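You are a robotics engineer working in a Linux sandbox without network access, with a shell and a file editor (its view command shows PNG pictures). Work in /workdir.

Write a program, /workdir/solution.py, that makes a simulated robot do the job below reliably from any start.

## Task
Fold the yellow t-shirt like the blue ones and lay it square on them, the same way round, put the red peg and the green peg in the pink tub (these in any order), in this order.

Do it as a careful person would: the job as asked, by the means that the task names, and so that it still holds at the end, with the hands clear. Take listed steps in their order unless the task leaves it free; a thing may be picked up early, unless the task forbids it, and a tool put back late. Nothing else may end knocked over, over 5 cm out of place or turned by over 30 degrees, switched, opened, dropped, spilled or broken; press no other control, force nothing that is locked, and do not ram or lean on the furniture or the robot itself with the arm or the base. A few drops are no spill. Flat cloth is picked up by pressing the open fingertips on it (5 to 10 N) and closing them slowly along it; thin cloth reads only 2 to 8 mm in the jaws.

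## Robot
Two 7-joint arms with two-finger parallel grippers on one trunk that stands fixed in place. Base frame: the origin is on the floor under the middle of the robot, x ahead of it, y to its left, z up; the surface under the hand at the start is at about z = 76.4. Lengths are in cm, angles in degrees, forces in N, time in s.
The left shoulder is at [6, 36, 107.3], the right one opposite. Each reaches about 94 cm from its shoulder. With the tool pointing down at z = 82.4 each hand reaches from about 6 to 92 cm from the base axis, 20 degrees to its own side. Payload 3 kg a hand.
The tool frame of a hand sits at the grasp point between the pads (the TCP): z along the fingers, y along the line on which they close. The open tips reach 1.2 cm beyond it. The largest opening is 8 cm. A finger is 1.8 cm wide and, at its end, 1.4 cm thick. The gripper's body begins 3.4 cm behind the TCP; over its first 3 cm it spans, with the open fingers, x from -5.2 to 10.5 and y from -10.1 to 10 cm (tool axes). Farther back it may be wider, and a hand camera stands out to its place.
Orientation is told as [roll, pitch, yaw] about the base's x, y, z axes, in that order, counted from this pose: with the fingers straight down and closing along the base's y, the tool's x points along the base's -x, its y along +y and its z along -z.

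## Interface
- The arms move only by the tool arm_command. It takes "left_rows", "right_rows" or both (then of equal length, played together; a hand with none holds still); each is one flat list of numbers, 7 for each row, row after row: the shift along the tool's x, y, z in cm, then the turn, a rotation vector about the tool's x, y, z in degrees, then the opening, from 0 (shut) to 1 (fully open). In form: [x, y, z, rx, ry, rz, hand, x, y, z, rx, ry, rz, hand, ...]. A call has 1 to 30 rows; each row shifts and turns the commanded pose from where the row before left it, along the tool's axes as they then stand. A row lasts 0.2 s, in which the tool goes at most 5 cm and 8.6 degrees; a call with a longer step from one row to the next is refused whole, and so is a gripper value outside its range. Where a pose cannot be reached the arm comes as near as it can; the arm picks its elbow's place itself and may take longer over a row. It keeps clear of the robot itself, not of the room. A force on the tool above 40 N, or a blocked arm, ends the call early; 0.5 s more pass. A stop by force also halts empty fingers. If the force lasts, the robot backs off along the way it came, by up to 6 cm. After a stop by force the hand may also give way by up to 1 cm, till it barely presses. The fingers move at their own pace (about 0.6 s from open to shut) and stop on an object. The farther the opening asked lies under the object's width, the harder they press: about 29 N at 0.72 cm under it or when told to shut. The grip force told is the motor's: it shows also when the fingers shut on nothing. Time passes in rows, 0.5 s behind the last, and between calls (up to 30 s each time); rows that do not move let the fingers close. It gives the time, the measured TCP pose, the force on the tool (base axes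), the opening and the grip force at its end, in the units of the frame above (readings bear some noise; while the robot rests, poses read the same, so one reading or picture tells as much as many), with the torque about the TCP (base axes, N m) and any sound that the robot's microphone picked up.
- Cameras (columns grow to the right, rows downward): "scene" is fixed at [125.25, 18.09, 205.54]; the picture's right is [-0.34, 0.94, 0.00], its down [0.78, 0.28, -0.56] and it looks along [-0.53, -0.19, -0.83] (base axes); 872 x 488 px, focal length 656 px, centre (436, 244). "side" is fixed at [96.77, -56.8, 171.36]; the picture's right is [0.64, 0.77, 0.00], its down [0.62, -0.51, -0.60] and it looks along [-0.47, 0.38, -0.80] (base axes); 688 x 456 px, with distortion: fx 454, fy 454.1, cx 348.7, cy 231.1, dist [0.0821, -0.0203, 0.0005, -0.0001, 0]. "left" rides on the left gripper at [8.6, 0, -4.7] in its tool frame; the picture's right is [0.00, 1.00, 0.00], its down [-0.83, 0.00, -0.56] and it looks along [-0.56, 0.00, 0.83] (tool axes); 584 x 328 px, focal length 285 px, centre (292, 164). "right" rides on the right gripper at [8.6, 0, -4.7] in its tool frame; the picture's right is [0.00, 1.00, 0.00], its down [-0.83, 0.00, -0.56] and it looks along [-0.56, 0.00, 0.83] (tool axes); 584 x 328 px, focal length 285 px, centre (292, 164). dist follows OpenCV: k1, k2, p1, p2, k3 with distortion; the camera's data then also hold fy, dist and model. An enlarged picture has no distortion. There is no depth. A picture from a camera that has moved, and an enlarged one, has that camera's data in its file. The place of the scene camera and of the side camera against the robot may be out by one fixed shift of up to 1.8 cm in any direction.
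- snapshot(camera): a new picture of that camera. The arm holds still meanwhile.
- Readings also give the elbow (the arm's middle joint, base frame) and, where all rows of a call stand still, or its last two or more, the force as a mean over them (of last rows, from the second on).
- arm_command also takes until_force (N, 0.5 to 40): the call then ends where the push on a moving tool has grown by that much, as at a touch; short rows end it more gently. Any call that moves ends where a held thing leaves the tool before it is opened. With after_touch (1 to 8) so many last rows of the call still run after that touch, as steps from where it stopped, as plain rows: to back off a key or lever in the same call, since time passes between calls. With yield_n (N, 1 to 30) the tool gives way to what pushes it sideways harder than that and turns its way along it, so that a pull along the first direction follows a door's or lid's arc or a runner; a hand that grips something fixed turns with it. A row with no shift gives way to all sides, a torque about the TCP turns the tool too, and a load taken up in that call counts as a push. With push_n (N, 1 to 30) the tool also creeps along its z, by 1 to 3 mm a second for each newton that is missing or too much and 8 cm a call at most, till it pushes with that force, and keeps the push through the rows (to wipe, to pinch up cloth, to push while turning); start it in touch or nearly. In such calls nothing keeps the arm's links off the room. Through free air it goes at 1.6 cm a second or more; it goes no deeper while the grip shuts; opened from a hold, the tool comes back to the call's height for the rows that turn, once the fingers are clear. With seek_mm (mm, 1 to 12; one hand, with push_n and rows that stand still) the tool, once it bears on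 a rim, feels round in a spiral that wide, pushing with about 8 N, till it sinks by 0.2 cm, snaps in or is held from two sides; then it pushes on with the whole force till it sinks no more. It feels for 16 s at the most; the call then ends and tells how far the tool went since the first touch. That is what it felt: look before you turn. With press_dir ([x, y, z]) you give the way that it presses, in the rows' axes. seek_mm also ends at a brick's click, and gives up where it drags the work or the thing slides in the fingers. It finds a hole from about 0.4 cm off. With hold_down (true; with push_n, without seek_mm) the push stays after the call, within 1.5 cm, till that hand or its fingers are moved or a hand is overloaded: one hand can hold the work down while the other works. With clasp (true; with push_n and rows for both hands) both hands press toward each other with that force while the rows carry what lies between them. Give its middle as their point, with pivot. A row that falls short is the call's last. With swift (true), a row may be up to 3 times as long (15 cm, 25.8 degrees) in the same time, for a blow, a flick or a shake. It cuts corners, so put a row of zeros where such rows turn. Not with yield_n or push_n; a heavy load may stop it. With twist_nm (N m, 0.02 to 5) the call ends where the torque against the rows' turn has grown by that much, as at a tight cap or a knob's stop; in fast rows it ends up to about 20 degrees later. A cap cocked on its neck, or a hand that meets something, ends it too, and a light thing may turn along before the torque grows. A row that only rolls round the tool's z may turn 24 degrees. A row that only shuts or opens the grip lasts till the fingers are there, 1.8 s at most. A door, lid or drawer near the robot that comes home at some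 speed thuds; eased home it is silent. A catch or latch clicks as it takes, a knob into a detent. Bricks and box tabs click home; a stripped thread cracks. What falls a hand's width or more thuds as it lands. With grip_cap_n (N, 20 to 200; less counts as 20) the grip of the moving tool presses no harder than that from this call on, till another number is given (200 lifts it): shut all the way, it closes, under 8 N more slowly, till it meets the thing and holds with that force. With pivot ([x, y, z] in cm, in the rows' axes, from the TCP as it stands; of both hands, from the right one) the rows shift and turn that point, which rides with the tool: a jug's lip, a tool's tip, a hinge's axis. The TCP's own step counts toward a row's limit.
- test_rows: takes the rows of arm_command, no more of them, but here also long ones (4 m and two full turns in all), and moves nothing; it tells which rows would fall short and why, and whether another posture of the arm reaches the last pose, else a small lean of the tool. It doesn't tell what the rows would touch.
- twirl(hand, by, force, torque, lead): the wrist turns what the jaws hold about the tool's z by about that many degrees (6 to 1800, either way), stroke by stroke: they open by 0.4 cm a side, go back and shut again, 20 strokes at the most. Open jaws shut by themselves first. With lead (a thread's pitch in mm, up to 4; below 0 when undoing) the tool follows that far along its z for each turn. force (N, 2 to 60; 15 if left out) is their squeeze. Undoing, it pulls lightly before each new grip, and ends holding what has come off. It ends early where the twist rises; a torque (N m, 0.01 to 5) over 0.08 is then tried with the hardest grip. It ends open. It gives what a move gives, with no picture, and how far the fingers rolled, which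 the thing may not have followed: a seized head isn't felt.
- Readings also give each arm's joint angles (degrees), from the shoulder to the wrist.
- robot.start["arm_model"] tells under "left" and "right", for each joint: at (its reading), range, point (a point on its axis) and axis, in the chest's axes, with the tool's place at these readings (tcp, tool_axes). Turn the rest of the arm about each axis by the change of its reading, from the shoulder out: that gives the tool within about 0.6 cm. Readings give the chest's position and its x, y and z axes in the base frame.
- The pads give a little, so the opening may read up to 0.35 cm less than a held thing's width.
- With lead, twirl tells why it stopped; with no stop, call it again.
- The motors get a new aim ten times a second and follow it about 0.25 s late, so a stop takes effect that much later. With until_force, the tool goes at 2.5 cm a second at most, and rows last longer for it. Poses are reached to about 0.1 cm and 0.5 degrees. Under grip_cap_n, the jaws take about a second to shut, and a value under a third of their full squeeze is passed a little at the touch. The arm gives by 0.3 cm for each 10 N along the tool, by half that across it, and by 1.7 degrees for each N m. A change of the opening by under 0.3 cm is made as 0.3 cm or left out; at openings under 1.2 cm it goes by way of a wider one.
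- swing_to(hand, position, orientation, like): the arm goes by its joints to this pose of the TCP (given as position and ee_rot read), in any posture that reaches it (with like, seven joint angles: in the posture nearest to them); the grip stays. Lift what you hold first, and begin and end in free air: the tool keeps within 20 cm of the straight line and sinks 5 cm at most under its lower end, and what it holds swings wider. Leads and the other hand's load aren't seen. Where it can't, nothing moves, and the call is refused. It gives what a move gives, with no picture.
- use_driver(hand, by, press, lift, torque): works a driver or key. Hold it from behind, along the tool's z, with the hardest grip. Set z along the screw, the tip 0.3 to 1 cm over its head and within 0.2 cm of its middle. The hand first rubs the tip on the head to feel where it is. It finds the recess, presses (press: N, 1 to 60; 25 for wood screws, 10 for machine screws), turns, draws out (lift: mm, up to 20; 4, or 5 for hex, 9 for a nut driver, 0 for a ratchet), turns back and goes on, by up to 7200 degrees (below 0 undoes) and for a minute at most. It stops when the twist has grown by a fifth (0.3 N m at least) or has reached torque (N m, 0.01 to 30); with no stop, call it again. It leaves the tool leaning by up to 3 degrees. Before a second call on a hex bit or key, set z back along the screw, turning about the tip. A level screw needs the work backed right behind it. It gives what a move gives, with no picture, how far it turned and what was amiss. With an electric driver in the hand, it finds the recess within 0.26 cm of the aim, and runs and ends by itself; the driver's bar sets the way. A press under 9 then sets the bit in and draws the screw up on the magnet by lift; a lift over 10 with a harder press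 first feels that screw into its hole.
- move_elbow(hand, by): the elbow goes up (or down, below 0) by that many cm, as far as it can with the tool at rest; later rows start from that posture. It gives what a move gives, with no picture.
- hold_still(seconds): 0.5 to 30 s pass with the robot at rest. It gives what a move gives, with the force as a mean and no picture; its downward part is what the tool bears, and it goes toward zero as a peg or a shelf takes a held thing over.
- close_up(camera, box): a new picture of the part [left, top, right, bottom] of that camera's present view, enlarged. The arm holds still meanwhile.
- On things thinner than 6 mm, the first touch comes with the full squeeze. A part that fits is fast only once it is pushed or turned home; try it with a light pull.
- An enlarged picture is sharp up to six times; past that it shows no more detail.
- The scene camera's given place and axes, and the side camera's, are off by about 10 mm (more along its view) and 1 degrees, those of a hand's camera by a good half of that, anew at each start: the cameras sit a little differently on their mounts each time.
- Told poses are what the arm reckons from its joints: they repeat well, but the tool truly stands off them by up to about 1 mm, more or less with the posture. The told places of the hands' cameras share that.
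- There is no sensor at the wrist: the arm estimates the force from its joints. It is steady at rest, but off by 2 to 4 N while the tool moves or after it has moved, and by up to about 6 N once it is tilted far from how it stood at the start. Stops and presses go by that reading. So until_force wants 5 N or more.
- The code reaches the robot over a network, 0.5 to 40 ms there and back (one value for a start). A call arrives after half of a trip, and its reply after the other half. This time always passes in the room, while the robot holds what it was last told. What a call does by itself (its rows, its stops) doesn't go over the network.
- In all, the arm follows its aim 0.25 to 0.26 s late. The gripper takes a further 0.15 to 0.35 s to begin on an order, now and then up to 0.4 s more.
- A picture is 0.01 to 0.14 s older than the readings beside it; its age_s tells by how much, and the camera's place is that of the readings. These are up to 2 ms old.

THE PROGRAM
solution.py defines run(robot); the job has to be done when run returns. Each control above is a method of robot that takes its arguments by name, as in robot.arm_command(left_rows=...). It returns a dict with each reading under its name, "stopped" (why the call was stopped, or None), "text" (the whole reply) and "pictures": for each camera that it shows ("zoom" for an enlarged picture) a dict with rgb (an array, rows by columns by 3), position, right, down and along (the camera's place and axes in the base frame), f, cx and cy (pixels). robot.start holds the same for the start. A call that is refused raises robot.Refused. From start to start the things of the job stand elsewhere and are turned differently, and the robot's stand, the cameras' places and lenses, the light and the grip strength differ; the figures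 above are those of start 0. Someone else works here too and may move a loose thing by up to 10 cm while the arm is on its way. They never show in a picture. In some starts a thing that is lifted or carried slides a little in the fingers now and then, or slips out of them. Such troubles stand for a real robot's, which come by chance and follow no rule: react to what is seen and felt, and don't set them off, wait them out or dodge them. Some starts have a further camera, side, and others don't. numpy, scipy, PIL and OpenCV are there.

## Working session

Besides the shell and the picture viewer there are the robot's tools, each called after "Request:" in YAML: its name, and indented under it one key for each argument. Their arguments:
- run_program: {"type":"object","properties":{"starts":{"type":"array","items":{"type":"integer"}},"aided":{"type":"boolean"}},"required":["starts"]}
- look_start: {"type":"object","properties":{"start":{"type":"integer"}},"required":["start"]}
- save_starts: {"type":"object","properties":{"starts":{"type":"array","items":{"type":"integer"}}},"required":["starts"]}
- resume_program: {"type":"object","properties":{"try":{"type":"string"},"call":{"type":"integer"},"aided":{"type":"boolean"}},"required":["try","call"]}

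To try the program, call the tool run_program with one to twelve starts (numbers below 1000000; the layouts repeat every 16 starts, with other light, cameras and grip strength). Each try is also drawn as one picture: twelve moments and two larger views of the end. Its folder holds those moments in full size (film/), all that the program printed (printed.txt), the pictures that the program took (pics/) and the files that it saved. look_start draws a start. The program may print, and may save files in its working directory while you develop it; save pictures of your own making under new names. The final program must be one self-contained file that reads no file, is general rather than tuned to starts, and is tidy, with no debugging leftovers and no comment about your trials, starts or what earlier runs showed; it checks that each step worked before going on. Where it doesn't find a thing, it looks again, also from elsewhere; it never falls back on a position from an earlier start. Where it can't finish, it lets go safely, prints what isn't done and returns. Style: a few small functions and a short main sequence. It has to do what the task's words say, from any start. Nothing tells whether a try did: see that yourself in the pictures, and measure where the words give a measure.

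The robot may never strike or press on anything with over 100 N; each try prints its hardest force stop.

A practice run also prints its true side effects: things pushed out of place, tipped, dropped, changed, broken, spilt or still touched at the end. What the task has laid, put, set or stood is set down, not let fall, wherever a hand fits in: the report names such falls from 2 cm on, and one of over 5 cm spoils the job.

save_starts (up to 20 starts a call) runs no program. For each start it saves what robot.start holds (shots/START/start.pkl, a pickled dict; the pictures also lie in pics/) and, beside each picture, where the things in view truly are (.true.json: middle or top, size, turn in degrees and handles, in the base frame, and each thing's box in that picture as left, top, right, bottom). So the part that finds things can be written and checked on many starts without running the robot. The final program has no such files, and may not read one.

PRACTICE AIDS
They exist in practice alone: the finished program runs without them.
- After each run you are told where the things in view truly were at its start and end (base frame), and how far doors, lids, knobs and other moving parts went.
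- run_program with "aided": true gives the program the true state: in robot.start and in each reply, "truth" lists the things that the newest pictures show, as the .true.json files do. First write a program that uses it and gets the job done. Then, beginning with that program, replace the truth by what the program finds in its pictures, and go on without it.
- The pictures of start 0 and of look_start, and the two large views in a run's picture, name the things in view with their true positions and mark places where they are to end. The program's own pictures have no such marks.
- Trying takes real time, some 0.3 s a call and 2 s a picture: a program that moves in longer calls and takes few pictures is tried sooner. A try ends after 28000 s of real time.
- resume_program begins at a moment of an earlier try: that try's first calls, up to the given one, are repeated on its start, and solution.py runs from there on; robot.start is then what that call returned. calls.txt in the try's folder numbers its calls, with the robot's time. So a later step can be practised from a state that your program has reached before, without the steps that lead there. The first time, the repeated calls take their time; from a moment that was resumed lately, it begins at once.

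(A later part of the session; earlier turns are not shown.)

Request:
run_program:
  starts: [64,66,69,70,71,72,74,75,76,77,78,79]

```text
start 64: the program ran to its end; ended at 354 s after 159 calls; force stops 0; side effects: none; picture: runs/025_start64/film.png
truly, at the start (base frame, cm): yellow t-shirt middle [55.1, -58.7, 78.6], its own corners (two of the hem, then the upper outer ends) [[49.8, -60.3, 76.7], [55.6, -58.1, 76.6], [57.5, -65.2, 76.5], [52.3, -46.7, 76.6]], the middle of its top edge [60.1, -55.8, 76.6], 22% lying open; red peg middle [75.8, 27.3, 78.0], turned 8.0 degrees; pink tub top [73.7, 36.3, 77.6], turned -69.0 degrees; green peg middle [73.8, 19.5, 78.0], turned -11.0 degrees; folded blue t-shirt middle [54.6, 28.5, 80.3], turned -81.0 degrees; folded blue t-shirt middle [54.8, 28.3, 78.2], turned -84.0 degrees; washing board middle [62.0, 29.0, 76.8], turned -82.0 degrees; right tool box catch middle [78.8, -47.7, 89.6], turned to 0.0 degrees (shut 0.0, open 100.0); peg tub middle [73.7, 36.3, 79.2], turned -69.0 degrees
truly, at the end (base frame, cm): yellow t-shirt middle [53.3, 28.0, 82.7], its own corners (two of the hem, then the upper outer ends) [[62.8, 33.5, 81.5], [61.7, 24.9, 83.3], [58.6, 29.2, 82.1], [59.4, 25.1, 84.0]], the middle of its top edge [64.3, 29.4, 81.5], 28% lying open; red peg middle [73.8, 36.2, 78.4], turned -15.0 degrees; pink tub top [73.8, 36.3, 77.6], turned -69.0 degrees; green peg middle [73.7, 36.3, 80.0], turned 40.0 degrees; folded blue t-shirt middle [54.6, 28.5, 80.3], turned -81.0 degrees; folded blue t-shirt middle [54.8, 28.3, 78.2], turned -84.0 degrees
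truly, parts that move: right tool box catch turns from 0 (shut) to 100 (open) degrees: 0 at the start, 0 to 0 on the way, 0 at the end; tool box lid turns from 0 (shut) to 105 (open) degrees: -0 at the start, -0 to -0 on the way, -0 at the end; left tool box catch turns from 0 (shut) to 100 (open) degrees: 0 at the start, 0 to 0 on the way, 0 at the end; spray bottle trigger turns from 0 (shut) to 20 (open) degrees: -0 at the start, -0 to -0 on the way, -0 at the end

start 66: the program ran to its end; ended at 760 s after 302 calls; force stops 0; side effects: none; picture: runs/025_start66/film.png
truly, at the start (base frame, cm): yellow t-shirt middle [44.5, -51.7, 78.6], its own corners (two of the hem, then the upper outer ends) [[39.1, -53.0, 76.7], [45.1, -51.3, 76.6], [46.4, -58.5, 76.5], [42.7, -39.6, 76.5]], the middle of its top edge [49.8, -49.3, 76.6], 22% lying open; red peg middle [66.3, 21.3, 77.2], turned -9.0 degrees; pink tub top [65.5, 41.0, 77.6], turned -90.0 degrees; green peg middle [66.6, 32.0, 78.0], turned 145.0 degrees; right tool box catch middle [68.8, -37.7, 89.6], turned to 0.0 degrees (shut 0.0, open 100.0); peg tub middle [65.5, 41.0, 79.2], turned -90.0 degrees; washing board middle [52.0, 35.0, 76.8], turned -90.0 degrees; folded blue t-shirt middle [44.6, 35.5, 80.3], turned -89.0 degrees; tool box lid middle [80.0, -48.7, 93.0], turned to -0.0 degrees (shut 0.0, open 105.0); folded blue t-shirt middle [44.5, 34.7, 78.2], turned -91.0 degrees
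truly, at the end (base frame, cm): yellow t-shirt middle [42.9, 35.7, 82.8], its own corners (two of the hem, then the upper outer ends) [[52.5, 38.3, 81.9], [49.8, 33.5, 83.8], [48.2, 36.4, 82.5], [47.9, 31.0, 84.5]], the middle of its top edge [54.0, 36.4, 81.5], 27% lying open; red peg middle [65.6, 40.9, 78.4], turned -60.0 degrees; pink tub top [65.5, 41.0, 77.6], turned -90.0 degrees; green peg middle [65.6, 41.3, 79.9], turned 27.0 degrees; folded blue t-shirt middle [44.6, 35.5, 80.3], turned -89.0 degrees; folded blue t-shirt middle [44.6, 34.6, 78.2], turned -91.0 degrees; washing board middle [52.0, 35.0, 76.8], turned -90.0 degrees; right tool box catch middle [68.8, -37.7, 89.6], turned to 0.0 degrees (shut 0.0, open 100.0)
truly, parts that move: right tool box catch turns from 0 (shut) to 100 (open) degrees: 0 at the start, 0 to 0 on the way, 0 at the end; tool box lid turns from 0 (shut) to 105 (open) degrees: -0 at the start, -0 to -0 on the way, -0 at the end; left tool box catch turns from 0 (shut) to 100 (open) degrees: 0 at the start, 0 to 0 on the way, 0 at the end; spray bottle trigger turns from 0 (shut) to 20 (open) degrees: -0 at the start, -0 to -0 on the way, -0 at the end

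start 69: the program ran to its end; ended at 353 s after 158 calls; force stops 0; side effects: none; picture: runs/025_start69/film.png
truly, at the start (base frame, cm): yellow t-shirt middle [39.8, -40.8, 78.6], its own corners (two of the hem, then the upper outer ends) [[34.3, -41.7, 76.7], [40.3, -40.4, 76.6], [41.2, -47.7, 76.5], [38.7, -28.6, 76.6]], the middle of its top edge [45.2, -38.7, 76.6], 22% lying open; red peg middle [62.9, 33.4, 78.0], turned 90.0 degrees; pink tub top [60.5, 46.0, 77.6], turned -90.0 degrees; green peg middle [56.7, 27.1, 77.8], turned 51.0 degrees; right tool box catch middle [63.8, -32.7, 89.6], turned to 0.0 degrees (shut 0.0, open 100.0); tool box lid middle [75.0, -43.7, 93.0], turned to -0.0 degrees (shut 0.0, open 105.0); folded blue t-shirt middle [39.6, 40.5, 80.3], turned -89.0 degrees; washing board middle [47.0, 40.0, 76.8], turned -90.0 degrees; folded blue t-shirt middle [39.5, 39.7, 78.2], turned -91.0 degrees; peg tub middle [60.5, 46.0, 79.2], turned -90.0 degrees; left tool box catch middle [86.2, -32.7, 89.6], turned to 0.0 degrees (shut 0.0, open 100.0); tool box middle [75.0, -44.0, 82.5], turned 180.0 degrees; spray bottle trigger middle [96.7, -21.6, 98.9], turned to -0.0 degrees (shut 0.0, open 20.0); spray bottle middle [98.0, -25.0, 89.9], turned -70.0 degrees
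truly, at the end (base frame, cm): yellow t-shirt middle [37.4, 40.9, 82.8], its own corners (two of the hem, then the upper outer ends) [[47.7, 46.5, 81.6], [46.0, 36.1, 83.9], [42.0, 39.5, 82.0], [41.9, 36.3, 84.0]], the middle of its top edge [48.7, 40.6, 82.1], 27% lying open; red peg middle [60.5, 46.1, 78.4], turned 109.0 degrees; pink tub top [60.4, 46.0, 77.6], turned -90.0 degrees; green peg middle [60.4, 46.2, 80.0], turned -159.0 degrees; folded blue t-shirt middle [39.5, 40.6, 80.3], turned -89.0 degrees; folded blue t-shirt middle [39.4, 39.7, 78.2], turned -91.0 degrees; washing board middle [46.9, 40.1, 76.8], turned -90.0 degrees; right tool box catch middle [63.8, -32.7, 89.6], turned to 0.0 degrees (shut 0.0, open 100.0); peg tub middle [60.4, 46.0, 79.2], turned -90.0 degrees; tool box lid middle [75.0, -43.7, 93.0], turned to -0.0 degrees (shut 0.0, open 105.0)
truly, parts that move: right tool box catch turns from 0 (shut) to 100 (open) degrees: 0 at the start, 0 to 0 on the way, 0 at the end; tool box lid turns from 0 (shut) to 105 (open) degrees: -0 at the start, -0 to -0 on the way, -0 at the end; left tool box catch turns from 0 (shut) to 100 (open) degrees: 0 at the start, 0 to 0 on the way, 0 at the end; spray bottle trigger turns from 0 (shut) to 20 (open) degrees: -0 at the start, -0 to -0 on the way, -0 at the end

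start 70: the program ran to its end; ended at 974 s after 381 calls; force stops 0; side effects: none; picture: runs/025_start70/film.png
truly, at the start (base frame, cm): yellow t-shirt middle [42.7, -48.7, 78.6], its own corners (two of the hem, then the upper outer ends) [[37.6, -51.1, 76.7], [43.1, -48.1, 76.6], [46.0, -54.9, 76.5], [38.2, -37.3, 76.5]], the middle of its top edge [47.2, -45.2, 76.6], 22% lying open; red peg middle [67.7, 25.5, 78.0], turned 72.0 degrees; pink tub top [65.6, 41.8, 77.6], turned -91.0 degrees; green peg middle [62.2, 22.8, 77.8], turned -115.0 degrees; right tool box catch middle [68.8, -37.7, 89.6], turned to 0.0 degrees (shut 0.0, open 100.0); tool box lid middle [80.0, -48.7, 93.0], turned to -0.0 degrees (shut 0.0, open 105.0); peg tub middle [65.6, 41.8, 79.2], turned -91.0 degrees; left tool box catch middle [91.2, -37.7, 89.6], turned to 0.0 degrees (shut 0.0, open 100.0); folded blue t-shirt middle [44.6, 36.7, 80.3], turned -90.0 degrees; washing board middle [52.0, 36.1, 76.8], turned -91.0 degrees; tool box middle [80.0, -49.0, 82.5], turned -180.0 degrees; folded blue t-shirt middle [44.5, 35.8, 78.2], turned -92.0 degrees
truly, at the end (base frame, cm): yellow t-shirt middle [42.9, 36.6, 82.8], its own corners (two of the hem, then the upper outer ends) [[52.3, 40.2, 81.8], [52.9, 31.9, 81.8], [47.8, 41.9, 82.4], [47.1, 32.8, 83.9]], the middle of its top edge [53.5, 35.7, 81.8], 26% lying open; red peg middle [65.7, 41.6, 78.4], turned -69.0 degrees; pink tub top [65.6, 41.8, 77.6], turned -91.0 degrees; green peg middle [65.3, 41.7, 80.0], turned -160.0 degrees; folded blue t-shirt middle [44.6, 36.7, 80.3], turned -90.0 degrees; folded blue t-shirt middle [44.5, 35.8, 78.2], turned -92.0 degrees; washing board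 middle [52.0, 36.1, 76.8], turned -91.0 degrees; right tool box catch middle [68.8, -37.7, 89.6], turned to 0.0 degrees (shut 0.0, open 100.0)
truly, parts that move: right tool box catch turns from 0 (shut) to 100 (open) degrees: 0 at the start, 0 to 0 on the way, 0 at the end; tool box lid turns from 0 (shut) to 105 (open) degrees: -0 at the start, -0 to -0 on the way, -0 at the end; left tool box catch turns from 0 (shut) to 100 (open) degrees: 0 at the start, 0 to 0 on the way, 0 at the end

start 71: the program ran to its end; ended at 749 s after 278 calls; force stops 0; side effects: none; picture: runs/025_start71/film.png
truly, at the start (base frame, cm): yellow t-shirt middle [40.6, -86.6, 78.6], its own corners (two of the hem, then the upper outer ends) [[35.1, -87.7, 76.7], [41.2, -86.2, 76.6], [42.3, -93.4, 76.5], [39.2, -74.4, 76.6]], the middle of its top edge [45.9, -84.3, 76.6], 22% lying open; red peg middle [60.5, -3.5, 78.0], turned 0.0 degrees; pink tub top [60.5, 6.0, 77.6], turned -90.0 degrees; green peg middle [62.7, -11.1, 78.0], turned 56.0 degrees; folded blue t-shirt middle [39.6, 0.5, 80.3], turned -89.0 degrees; washing board middle [47.0, 0.0, 76.8], turned -90.0 degrees; folded blue t-shirt middle [39.5, -0.3, 78.2], turned -91.0 degrees; peg tub middle [60.5, 6.0, 79.2], turned -90.0 degrees
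truly, at the end (base frame, cm): yellow t-shirt middle [38.3, 0.6, 82.9], its own corners (two of the hem, then the upper outer ends) [[46.8, 3.6, 81.8], [45.2, -4.3, 82.1], [43.0, 0.0, 81.6], [44.5, -3.6, 84.1]], the middle of its top edge [49.6, -0.1, 81.7], 28% lying open; red peg middle [60.6, 6.0, 78.4], turned -30.0 degrees; pink tub top [60.5, 6.0, 77.6], turned -90.0 degrees; green peg middle [60.2, 5.8, 80.0], turned -137.0 degrees; right tool box catch middle [63.8, -72.7, 89.6], turned to 0.0 degrees (shut 0.0, open 100.0)
truly, parts that move: right tool box catch turns from 0 (shut) to 100 (open) degrees: 0 at the start, 0 to 0 on the way, 0 at the end; tool box lid turns from 0 (shut) to 105 (open) degrees: -0 at the start, -0 to -0 on the way, -0 at the end; left tool box catch turns from 0 (shut) to 100 (open) degrees: 0 at the start, 0 to 0 on the way, 0 at the end; spray bottle trigger turns from 0 (shut) to 20 (open) degrees: -0 at the start, -0 to -0 on the way, -0 at the end

start 72: the program ran to its end; ended at 347 s after 141 calls; force stops 0; side effects: none; picture: runs/025_start72/film.png
truly, at the start (base frame, cm): yellow t-shirt middle [48.7, -39.2, 78.6], its own corners (two of the hem, then the upper outer ends) [[43.3, -40.5, 76.7], [49.3, -38.8, 76.6], [50.6, -46.0, 76.5], [46.9, -27.1, 76.6]], the middle of its top edge [54.0, -36.8, 76.6], 22% lying open; red peg middle [72.7, 34.6, 78.0], turned 154.0 degrees; pink tub top [70.3, 44.2, 77.6], turned -89.0 degrees; green peg middle [70.0, 27.1, 78.0], turned 154.0 degrees; right tool box catch middle [73.8, -32.7, 89.6], turned to 0.0 degrees (shut 0.0, open 100.0); folded blue t-shirt middle [49.5, 38.3, 80.3], turned -88.0 degrees; folded blue t-shirt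 middle [49.5, 37.6, 78.2], turned -90.0 degrees; washing board middle [56.9, 38.0, 76.8], turned -89.0 degrees; peg tub middle [70.3, 44.2, 79.2], turned -89.0 degrees; tool box lid middle [85.0, -43.7, 93.0], turned to -0.0 degrees (shut 0.0, open 105.0); left tool box catch middle [96.2, -32.7, 89.6], turned to 0.0 degrees (shut 0.0, open 100.0); tool box middle [85.0, -44.0, 82.5], turned 180.0 degrees
truly, at the end (base frame, cm): yellow t-shirt middle [48.2, 38.7, 83.1], its own corners (two of the hem, then the upper outer ends) [[58.1, 41.4, 81.8], [56.3, 37.5, 82.7], [52.0, 39.9, 82.6], [53.4, 35.2, 83.9]], the middle of its top edge [58.8, 37.9, 81.5], 24% lying open; red peg middle [70.1, 44.1, 78.4], turned 141.0 degrees; pink tub top [70.3, 44.2, 77.6], turned -89.0 degrees; green peg middle [70.5, 44.4, 80.0], turned 50.0 degrees; folded blue t-shirt middle [49.6, 38.3, 80.3], turned -88.0 degrees; folded blue t-shirt middle [49.5, 37.6, 78.2], turned -90.0 degrees; washing board middle [57.0, 38.0, 76.8], turned -89.0 degrees
truly, parts that move: right tool box catch turns from 0 (shut) to 100 (open) degrees: 0 at the start, 0 to 0 on the way, 0 at the end; tool box lid turns from 0 (shut) to 105 (open) degrees: -0 at the start, -0 to -0 on the way, -0 at the end; left tool box catch turns from 0 (shut) to 100 (open) degrees: 0 at the start, 0 to 0 on the way, 0 at the end; spray bottle trigger turns from 0 (shut) to 20 (open) degrees: -0 at the start, -0 to -0 on the way, -0 at the end

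start 74: the program ran to its end; ended at 586 s after 241 calls; force stops 0; side effects: none; picture: runs/025_start74/film.png
truly, at the start (base frame, cm): yellow t-shirt middle [36.5, -47.2, 78.6], its own corners (two of the hem, then the upper outer ends) [[31.5, -49.7, 76.7], [36.9, -46.6, 76.6], [39.9, -53.4, 76.5], [31.9, -35.8, 76.6]], the middle of its top edge [41.0, -43.6, 76.6], 22% lying open; red peg middle [57.5, 25.9, 77.2], turned 168.0 degrees; pink tub top [60.2, 46.7, 77.6], turned -87.0 degrees; green peg middle [58.4, 37.1, 78.0], turned -153.0 degrees; right tool box catch middle [63.8, -32.7, 89.6], turned to 0.0 degrees (shut 0.0, open 100.0); left tool box catch middle [86.2, -32.7, 89.6], turned to 0.0 degrees (shut 0.0, open 100.0); spray bottle trigger middle [96.7, -21.6, 98.9], turned to -0.0 degrees (shut 0.0, open 20.0); tool box lid middle [75.0, -43.7, 93.0], turned to -0.0 degrees (shut 0.0, open 105.0); folded blue t-shirt middle [39.6, 40.3, 80.3], turned -86.0 degrees; washing board middle [47.0, 40.1, 76.8], turned -87.0 degrees; peg tub middle [60.2, 46.7, 79.2], turned -87.0 degrees; folded blue t-shirt middle [39.8, 39.6, 78.2], turned -89.0 degrees; spray bottle middle [98.0, -25.0, 89.9], turned -70.0 degrees; tool box middle [75.0, -44.0, 82.5], turned 180.0 degrees
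truly, at the end (base frame, cm): yellow t-shirt middle [37.9, 40.2, 82.8], its own corners (two of the hem, then the upper outer ends) [[45.6, 44.7, 82.8], [47.3, 38.1, 82.1], [43.6, 43.0, 82.8], [42.5, 37.1, 84.0]], the middle of its top edge [48.2, 42.2, 81.5], 26% lying open; red peg middle [60.3, 46.5, 78.4], turned -70.0 degrees; pink tub top [60.3, 46.7, 77.6], turned -87.0 degrees; green peg middle [60.1, 46.9, 79.9], turned -159.0 degrees; folded blue t-shirt middle [39.6, 40.2, 80.3], turned -86.0 degrees; folded blue t-shirt middle [39.8, 39.6, 78.2], turned -89.0 degrees; washing board middle [47.0, 40.1, 76.8], turned -87.0 degrees; right tool box catch middle [63.8, -32.7, 89.6], turned to 0.0 degrees (shut 0.0, open 100.0); peg tub middle [60.3, 46.7, 79.2], turned -87.0 degrees; tool box lid middle [75.0, -43.7, 93.0], turned to -0.0 degrees (shut 0.0, open 105.0)
truly, parts that move: right tool box catch turns from 0 (shut) to 100 (open) degrees: 0 at the start, 0 to 0 on the way, 0 at the end; left tool box catch turns from 0 (shut) to 100 (open) degrees: 0 at the start, 0 to 0 on the way, 0 at the end; spray bottle trigger turns from 0 (shut) to 20 (open) degrees: -0 at the start, -0 to -0 on the way, -0 at the end; tool box lid turns from 0 (shut) to 105 (open) degrees: -0 at the start, -0 to -0 on the way, -0 at the end

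start 75: the program ran to its end; ended at 327 s after 139 calls; force stops 0; side effects: none; picture: runs/025_start75/film.png
truly, at the start (base frame, cm): yellow t-shirt middle [51.4, -46.3, 78.6], its own corners (two of the hem, then the upper outer ends) [[47.2, -50.0, 76.7], [51.6, -45.7, 76.6], [56.3, -51.3, 76.5], [43.8, -36.6, 76.6]], the middle of its top edge [54.7, -41.6, 76.6], 22% lying open; red peg middle [75.1, 32.8, 78.0], turned -4.0 degrees; pink tub top [75.8, 42.3, 77.6], turned -94.0 degrees; green peg middle [74.7, 23.4, 77.8], turned -79.0 degrees; folded blue t-shirt middle [54.5, 38.3, 80.3], turned -93.0 degrees; folded blue t-shirt middle [54.4, 37.1, 78.2], turned -95.0 degrees; washing board middle [61.9, 37.2, 76.8], turned -94.0 degrees; right tool box catch middle [78.8, -37.7, 89.6], turned to 0.0 degrees (shut 0.0, open 100.0); peg tub middle [75.8, 42.3, 79.2], turned -94.0 degrees
truly, at the end (base frame, cm): yellow t-shirt middle [52.8, 38.3, 82.8], its own corners (two of the hem, then the upper outer ends) [[63.0, 43.1, 81.7], [58.9, 32.7, 83.2], [56.6, 35.6, 82.1], [59.7, 36.1, 82.0]], the middle of its top edge [64.2, 37.5, 81.5], 29% lying open; red peg middle [75.7, 42.4, 78.4], turned 133.0 degrees; pink tub top [75.8, 42.3, 77.6], turned -94.0 degrees; green peg middle [75.7, 42.2, 80.0], turned 39.0 degrees; folded blue t-shirt middle [54.5, 38.3, 80.3], turned -93.0 degrees; folded blue t-shirt middle [54.4, 37.1, 78.2], turned -95.0 degrees
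truly, parts that move: right tool box catch turns from 0 (shut) to 100 (open) degrees: 0 at the start, 0 to 0 on the way, 0 at the end; tool box lid turns from 0 (shut) to 105 (open) degrees: -0 at the start, -0 to -0 on the way, -0 at the end; left tool box catch turns from 0 (shut) to 100 (open) degrees: 0 at the start, 0 to 0 on the way, 0 at the end; spray bottle trigger turns from 0 (shut) to 20 (open) degrees: -0 at the start, -0 to -0 on the way, -0 at the end

start 76: the program ran to its end; ended at 492 s after 914 calls; force stops 0; side effects: none; picture: runs/025_start76/film.png
truly, at the start (base frame, cm): yellow t-shirt middle [54.5, -49.9, 78.6], its own corners (two of the hem, then the upper outer ends) [[49.3, -51.9, 76.7], [54.9, -49.4, 76.6], [57.3, -56.4, 76.5], [50.9, -38.2, 76.6]], the middle of its top edge [59.3, -46.8, 76.6], 22% lying open; red peg middle [80.5, 26.5, 78.0], turned 0.0 degrees; pink tub top [80.5, 36.0, 77.6], turned -90.0 degrees; green peg middle [79.2, 18.7, 78.0], turned -63.0 degrees; folded blue t-shirt middle [59.6, 30.5, 80.3], turned -89.0 degrees; folded blue t-shirt middle [59.5, 29.6, 78.2], turned -91.0 degrees; washing board middle [67.0, 30.0, 76.8], turned -90.0 degrees; peg tub middle [80.5, 36.0, 79.2], turned -90.0 degrees; right tool box catch middle [83.8, -42.7, 89.6], turned to 0.0 degrees (shut 0.0, open 100.0)
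truly, at the end (base frame, cm): yellow t-shirt middle [54.5, -49.9, 78.6], its own corners (two of the hem, then the upper outer ends) [[49.3, -51.9, 76.7], [54.9, -49.4, 76.6], [57.3, -56.4, 76.5], [50.9, -38.2, 76.6]], the middle of its top edge [59.3, -46.8, 76.6], 22% lying open; red peg middle [80.5, 26.5, 78.0], turned 0.0 degrees; pink tub top [80.5, 36.0, 77.6], turned -90.0 degrees; green peg middle [79.2, 18.7, 78.0], turned -63.0 degrees
truly, parts that move: right tool box catch turns from 0 (shut) to 100 (open) degrees: 0 at the start, 0 to 0 on the way, 0 at the end
Not done: folding the t-shirt onto the pile, putting the pegs in the tub (the t-shirt would not fold neatly onto the pile).

start 77: the program ran to its end; ended at 544 s after 213 calls; force stops 0; side effects: none; picture: runs/025_start77/film.png
truly, at the start (base frame, cm): yellow t-shirt middle [35.6, -77.7, 78.6], its own corners (two of the hem, then the upper outer ends) [[30.4, -79.7, 76.7], [36.1, -77.2, 76.6], [38.4, -84.1, 76.5], [32.0, -66.0, 76.6]], the middle of its top edge [40.4, -74.6, 76.6], 22% lying open; red peg middle [60.3, 5.6, 78.0], turned -2.0 degrees; pink tub top [61.9, 14.9, 77.6], turned -174.0 degrees; green peg middle [56.7, -2.1, 78.0], turned -3.0 degrees; folded blue t-shirt middle [39.5, 10.4, 80.3], turned -91.0 degrees; washing board middle [46.9, 9.6, 76.8], turned -92.0 degrees; folded blue t-shirt middle [39.4, 9.4, 78.2], turned -93.0 degrees; peg tub middle [61.9, 14.9, 79.2], turned -174.0 degrees; right tool box catch middle [63.8, -62.7, 89.6], turned to 0.0 degrees (shut 0.0, open 100.0)
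truly, at the end (base frame, cm): yellow t-shirt middle [37.4, 10.6, 82.7], its own corners (two of the hem, then the upper outer ends) [[46.1, 14.4, 81.6], [45.5, 8.0, 83.3], [39.7, 11.8, 82.7], [42.4, 5.3, 83.8]], the middle of its top edge [48.4, 9.4, 81.5], 27% lying open; red peg middle [61.8, 14.7, 78.4], turned 108.0 degrees; pink tub top [61.9, 14.9, 77.6], turned -174.0 degrees; green peg middle [61.7, 14.7, 80.0], turned -162.0 degrees; right tool box catch middle [63.8, -62.7, 89.6], turned to 0.0 degrees (shut 0.0, open 100.0)
truly, parts that move: right tool box catch turns from 0 (shut) to 100 (open) degrees: 0 at the start, 0 to 0 on the way, 0 at the end; tool box lid turns from 0 (shut) to 105 (open) degrees: -0 at the start, -0 to -0 on the way, -0 at the end

start 78: the program ran to its end; ended at 1080 s after 402 calls; force stops 0; side effects: none; picture: runs/025_start78/film.png
truly, at the start (base frame, cm): yellow t-shirt middle [41.5, -80.1, 78.6], its own corners (two of the hem, then the upper outer ends) [[36.6, -82.8, 76.7], [41.9, -79.5, 76.6], [45.2, -86.1, 76.5], [36.4, -69.0, 76.5]], the middle of its top edge [45.9, -76.3, 76.6], 22% lying open; red peg middle [60.5, -3.5, 78.0], turned 0.0 degrees; pink tub top [60.5, 6.0, 77.6], turned -90.0 degrees; green peg middle [61.4, -10.9, 78.0], turned -168.0 degrees; folded blue t-shirt middle [39.6, 0.5, 80.3], turned -89.0 degrees; folded blue t-shirt middle [39.5, -0.3, 78.2], turned -91.0 degrees; right tool box catch middle [63.8, -72.7, 89.6], turned to 0.0 degrees (shut 0.0, open 100.0); washing board middle [47.0, 0.0, 76.8], turned -90.0 degrees; peg tub middle [60.5, 6.0, 79.2], turned -90.0 degrees
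truly, at the end (base frame, cm): yellow t-shirt middle [38.1, -0.1, 82.8], its own corners (two of the hem, then the upper outer ends) [[48.4, 4.1, 81.7], [45.0, -4.7, 81.9], [44.2, 1.9, 82.6], [42.9, -4.2, 83.9]], the middle of its top edge [49.0, 0.1, 81.5], 27% lying open; red peg middle [60.6, 6.1, 78.4], turned 109.0 degrees; pink tub top [60.5, 6.0, 77.6], turned -90.0 degrees; green peg middle [60.6, 5.9, 80.0], turned 20.0 degrees; right tool box catch middle [63.8, -72.7, 89.6], turned to 0.0 degrees (shut 0.0, open 100.0)
truly, parts that move: right tool box catch turns from 0 (shut) to 100 (open) degrees: 0 at the start, 0 to 0 on the way, 0 at the end; tool box lid turns from 0 (shut) to 105 (open) degrees: -0 at the start, -0 to -0 on the way, -0 at the end; left tool box catch turns from 0 (shut) to 100 (open) degrees: 0 at the start, 0 to 0 on the way, 0 at the end

start 79: the program ran to its end; ended at 553 s after 207 calls; force stops 0; side effects: none; picture: runs/025_start79/film.png
truly, at the start (base frame, cm): yellow t-shirt middle [52.8, -48.2, 78.6], its own corners (two of the hem, then the upper outer ends) [[48.0, -51.1, 76.7], [53.1, -47.6, 76.6], [56.7, -54.0, 76.5], [47.1, -37.3, 76.5]], the middle of its top edge [56.9, -44.2, 76.6], 22% lying open; red peg middle [75.5, 31.5, 78.0], turned 0.0 degrees; pink tub top [75.5, 41.0, 77.6], turned -90.0 degrees; green peg middle [74.0, 23.8, 78.0], turned 133.0 degrees; folded blue t-shirt middle [54.6, 35.5, 80.3], turned -89.0 degrees; right tool box catch middle [78.8, -37.7, 89.6], turned to 0.0 degrees (shut 0.0, open 100.0); folded blue t-shirt middle [54.5, 34.7, 78.2], turned -91.0 degrees; washing board middle [62.0, 35.0, 76.8], turned -90.0 degrees; peg tub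 middle [75.5, 41.0, 79.2], turned -90.0 degrees
truly, at the end (base frame, cm): yellow t-shirt middle [52.5, 35.5, 82.7], its own corners (two of the hem, then the upper outer ends) [[63.2, 42.1, 81.9], [62.3, 34.6, 82.1], [58.7, 38.8, 83.0], [55.5, 30.3, 83.3]], the middle of its top edge [63.1, 35.2, 82.1], 26% lying open; red peg middle [75.5, 41.2, 78.4], turned 110.0 degrees; pink tub top [75.5, 41.0, 77.6], turned -90.0 degrees; green peg middle [75.8, 41.1, 80.0], turned 19.0 degrees; folded blue t-shirt middle [54.6, 35.5, 80.3], turned -89.0 degrees; folded blue t-shirt middle [54.5, 34.7, 78.2], turned -91.0 degrees
truly, parts that move: right tool box catch turns from 0 (shut) to 100 (open) degrees: 0 at the start, 0 to 0 on the way, 0 at the end; tool box lid turns from 0 (shut) to 105 (open) degrees: -0 at the start, -0 to -0 on the way, -0 at the end; spray bottle trigger turns from 0 (shut) to 20 (open) degrees: -0 at the start, -0 to -0 on the way, -0 at the end
```

```bash
cd /workdir; ls runs/025_start76 runs/025_start76/pics | head -60; cat runs/025_start76/printed.txt; head -80 runs/025_start76/calls.txt
```

```text
runs/025_start76:
calls.txt
film
film.png
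pics
printed.txt
solution.py

runs/025_start76/pics:
000_left.json
000_left.png
000_right.json
000_right.png
000_scene.json
000_scene.png
000_side.json
000_side.png
003_left.json
003_left.png
005_left.json
005_left.png
006_right.json
006_right.png
009_left.json
009_left.png
010_right.json
010_right.png
012_left.json
012_left.png
013_right.json
013_right.png
016_left.json
016_left.png
017_right.json
017_right.png
025_left.json
025_left.png
033_right.json
033_right.png
041_right.json
041_right.png
049_right.json
049_right.png
057_right.json
057_right.png
065_left.json
065_left.png
072_right.json
072_right.png
080_right.json
080_right.png
088_left.json
088_left.png
104_right.json
104_right.png
112_right.json
112_right.png
120_right.json
120_right.png
128_left.json
Not done: folding the t-shirt onto the pile, putting the pegs in the tub (the t-shirt would not fold neatly onto the pile).
1 5.6 s arm_command
2 5.6 s snapshot
3 10.0 s arm_command
4 10.0 s snapshot
5 10.0 s snapshot
6 12.5 s arm_command
7 12.5 s snapshot
8 12.6 s snapshot
9 14.9 s arm_command
10 14.9 s snapshot
11 15.0 s snapshot
12 19.1 s arm_command
13 19.1 s snapshot
14 19.1 s snapshot
15 21.6 s arm_command
16 22.3 s arm_command
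17 23.1 s arm_command
18 23.8 s arm_command
19 24.5 s arm_command
20 25.2 s arm_command
21 25.2 s snapshot
22 26.4 s arm_command
23 27.9 s arm_command
24 28.6 s arm_command
25 29.3 s arm_command
26 30.0 s arm_command
27 30.8 s arm_command
28 30.8 s snapshot
29 31.9 s arm_command
30 32.6 s arm_command
31 33.3 s arm_command
32 34.0 s arm_command
33 34.8 s arm_command
34 35.5 s arm_command
35 35.5 s snapshot
36 36.6 s arm_command
37 38.1 s arm_command
38 39.0 s arm_command
39 40.5 s arm_command
40 41.2 s arm_command
41 41.9 s arm_command
42 41.9 s snapshot
43 42.9 s arm_command
44 43.6 s arm_command
45 44.3 s arm_command
46 45.0 s arm_command
47 45.8 s arm_command
48 46.5 s arm_command
49 46.5 s snapshot
50 47.4 s arm_command
51 48.3 s arm_command
52 49.0 s arm_command
53 49.7 s arm_command
54 50.5 s arm_command
55 51.2 s arm_command
56 51.2 s snapshot
57 52.1 s arm_command
58 52.9 s arm_command
59 53.6 s arm_command
60 54.3 s arm_command
61 55.0 s arm_command
62 55.7 s arm_command
63 55.8 s snapshot
64 56.7 s arm_command
65 57.4 s arm_command
66 58.1 s arm_command
67 58.8 s arm_command
68 59.6 s arm_command
69 60.3 s arm_command
70 60.3 s snapshot
71 61.3 s arm_command
72 62.2 s arm_command
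73 63.0 s arm_command
74 63.7 s arm_command
75 64.4 s arm_command
76 65.1 s arm_command
77 65.1 s snapshot
78 66.5 s arm_command
79 67.2 s arm_command
80 67.9 s arm_command
```

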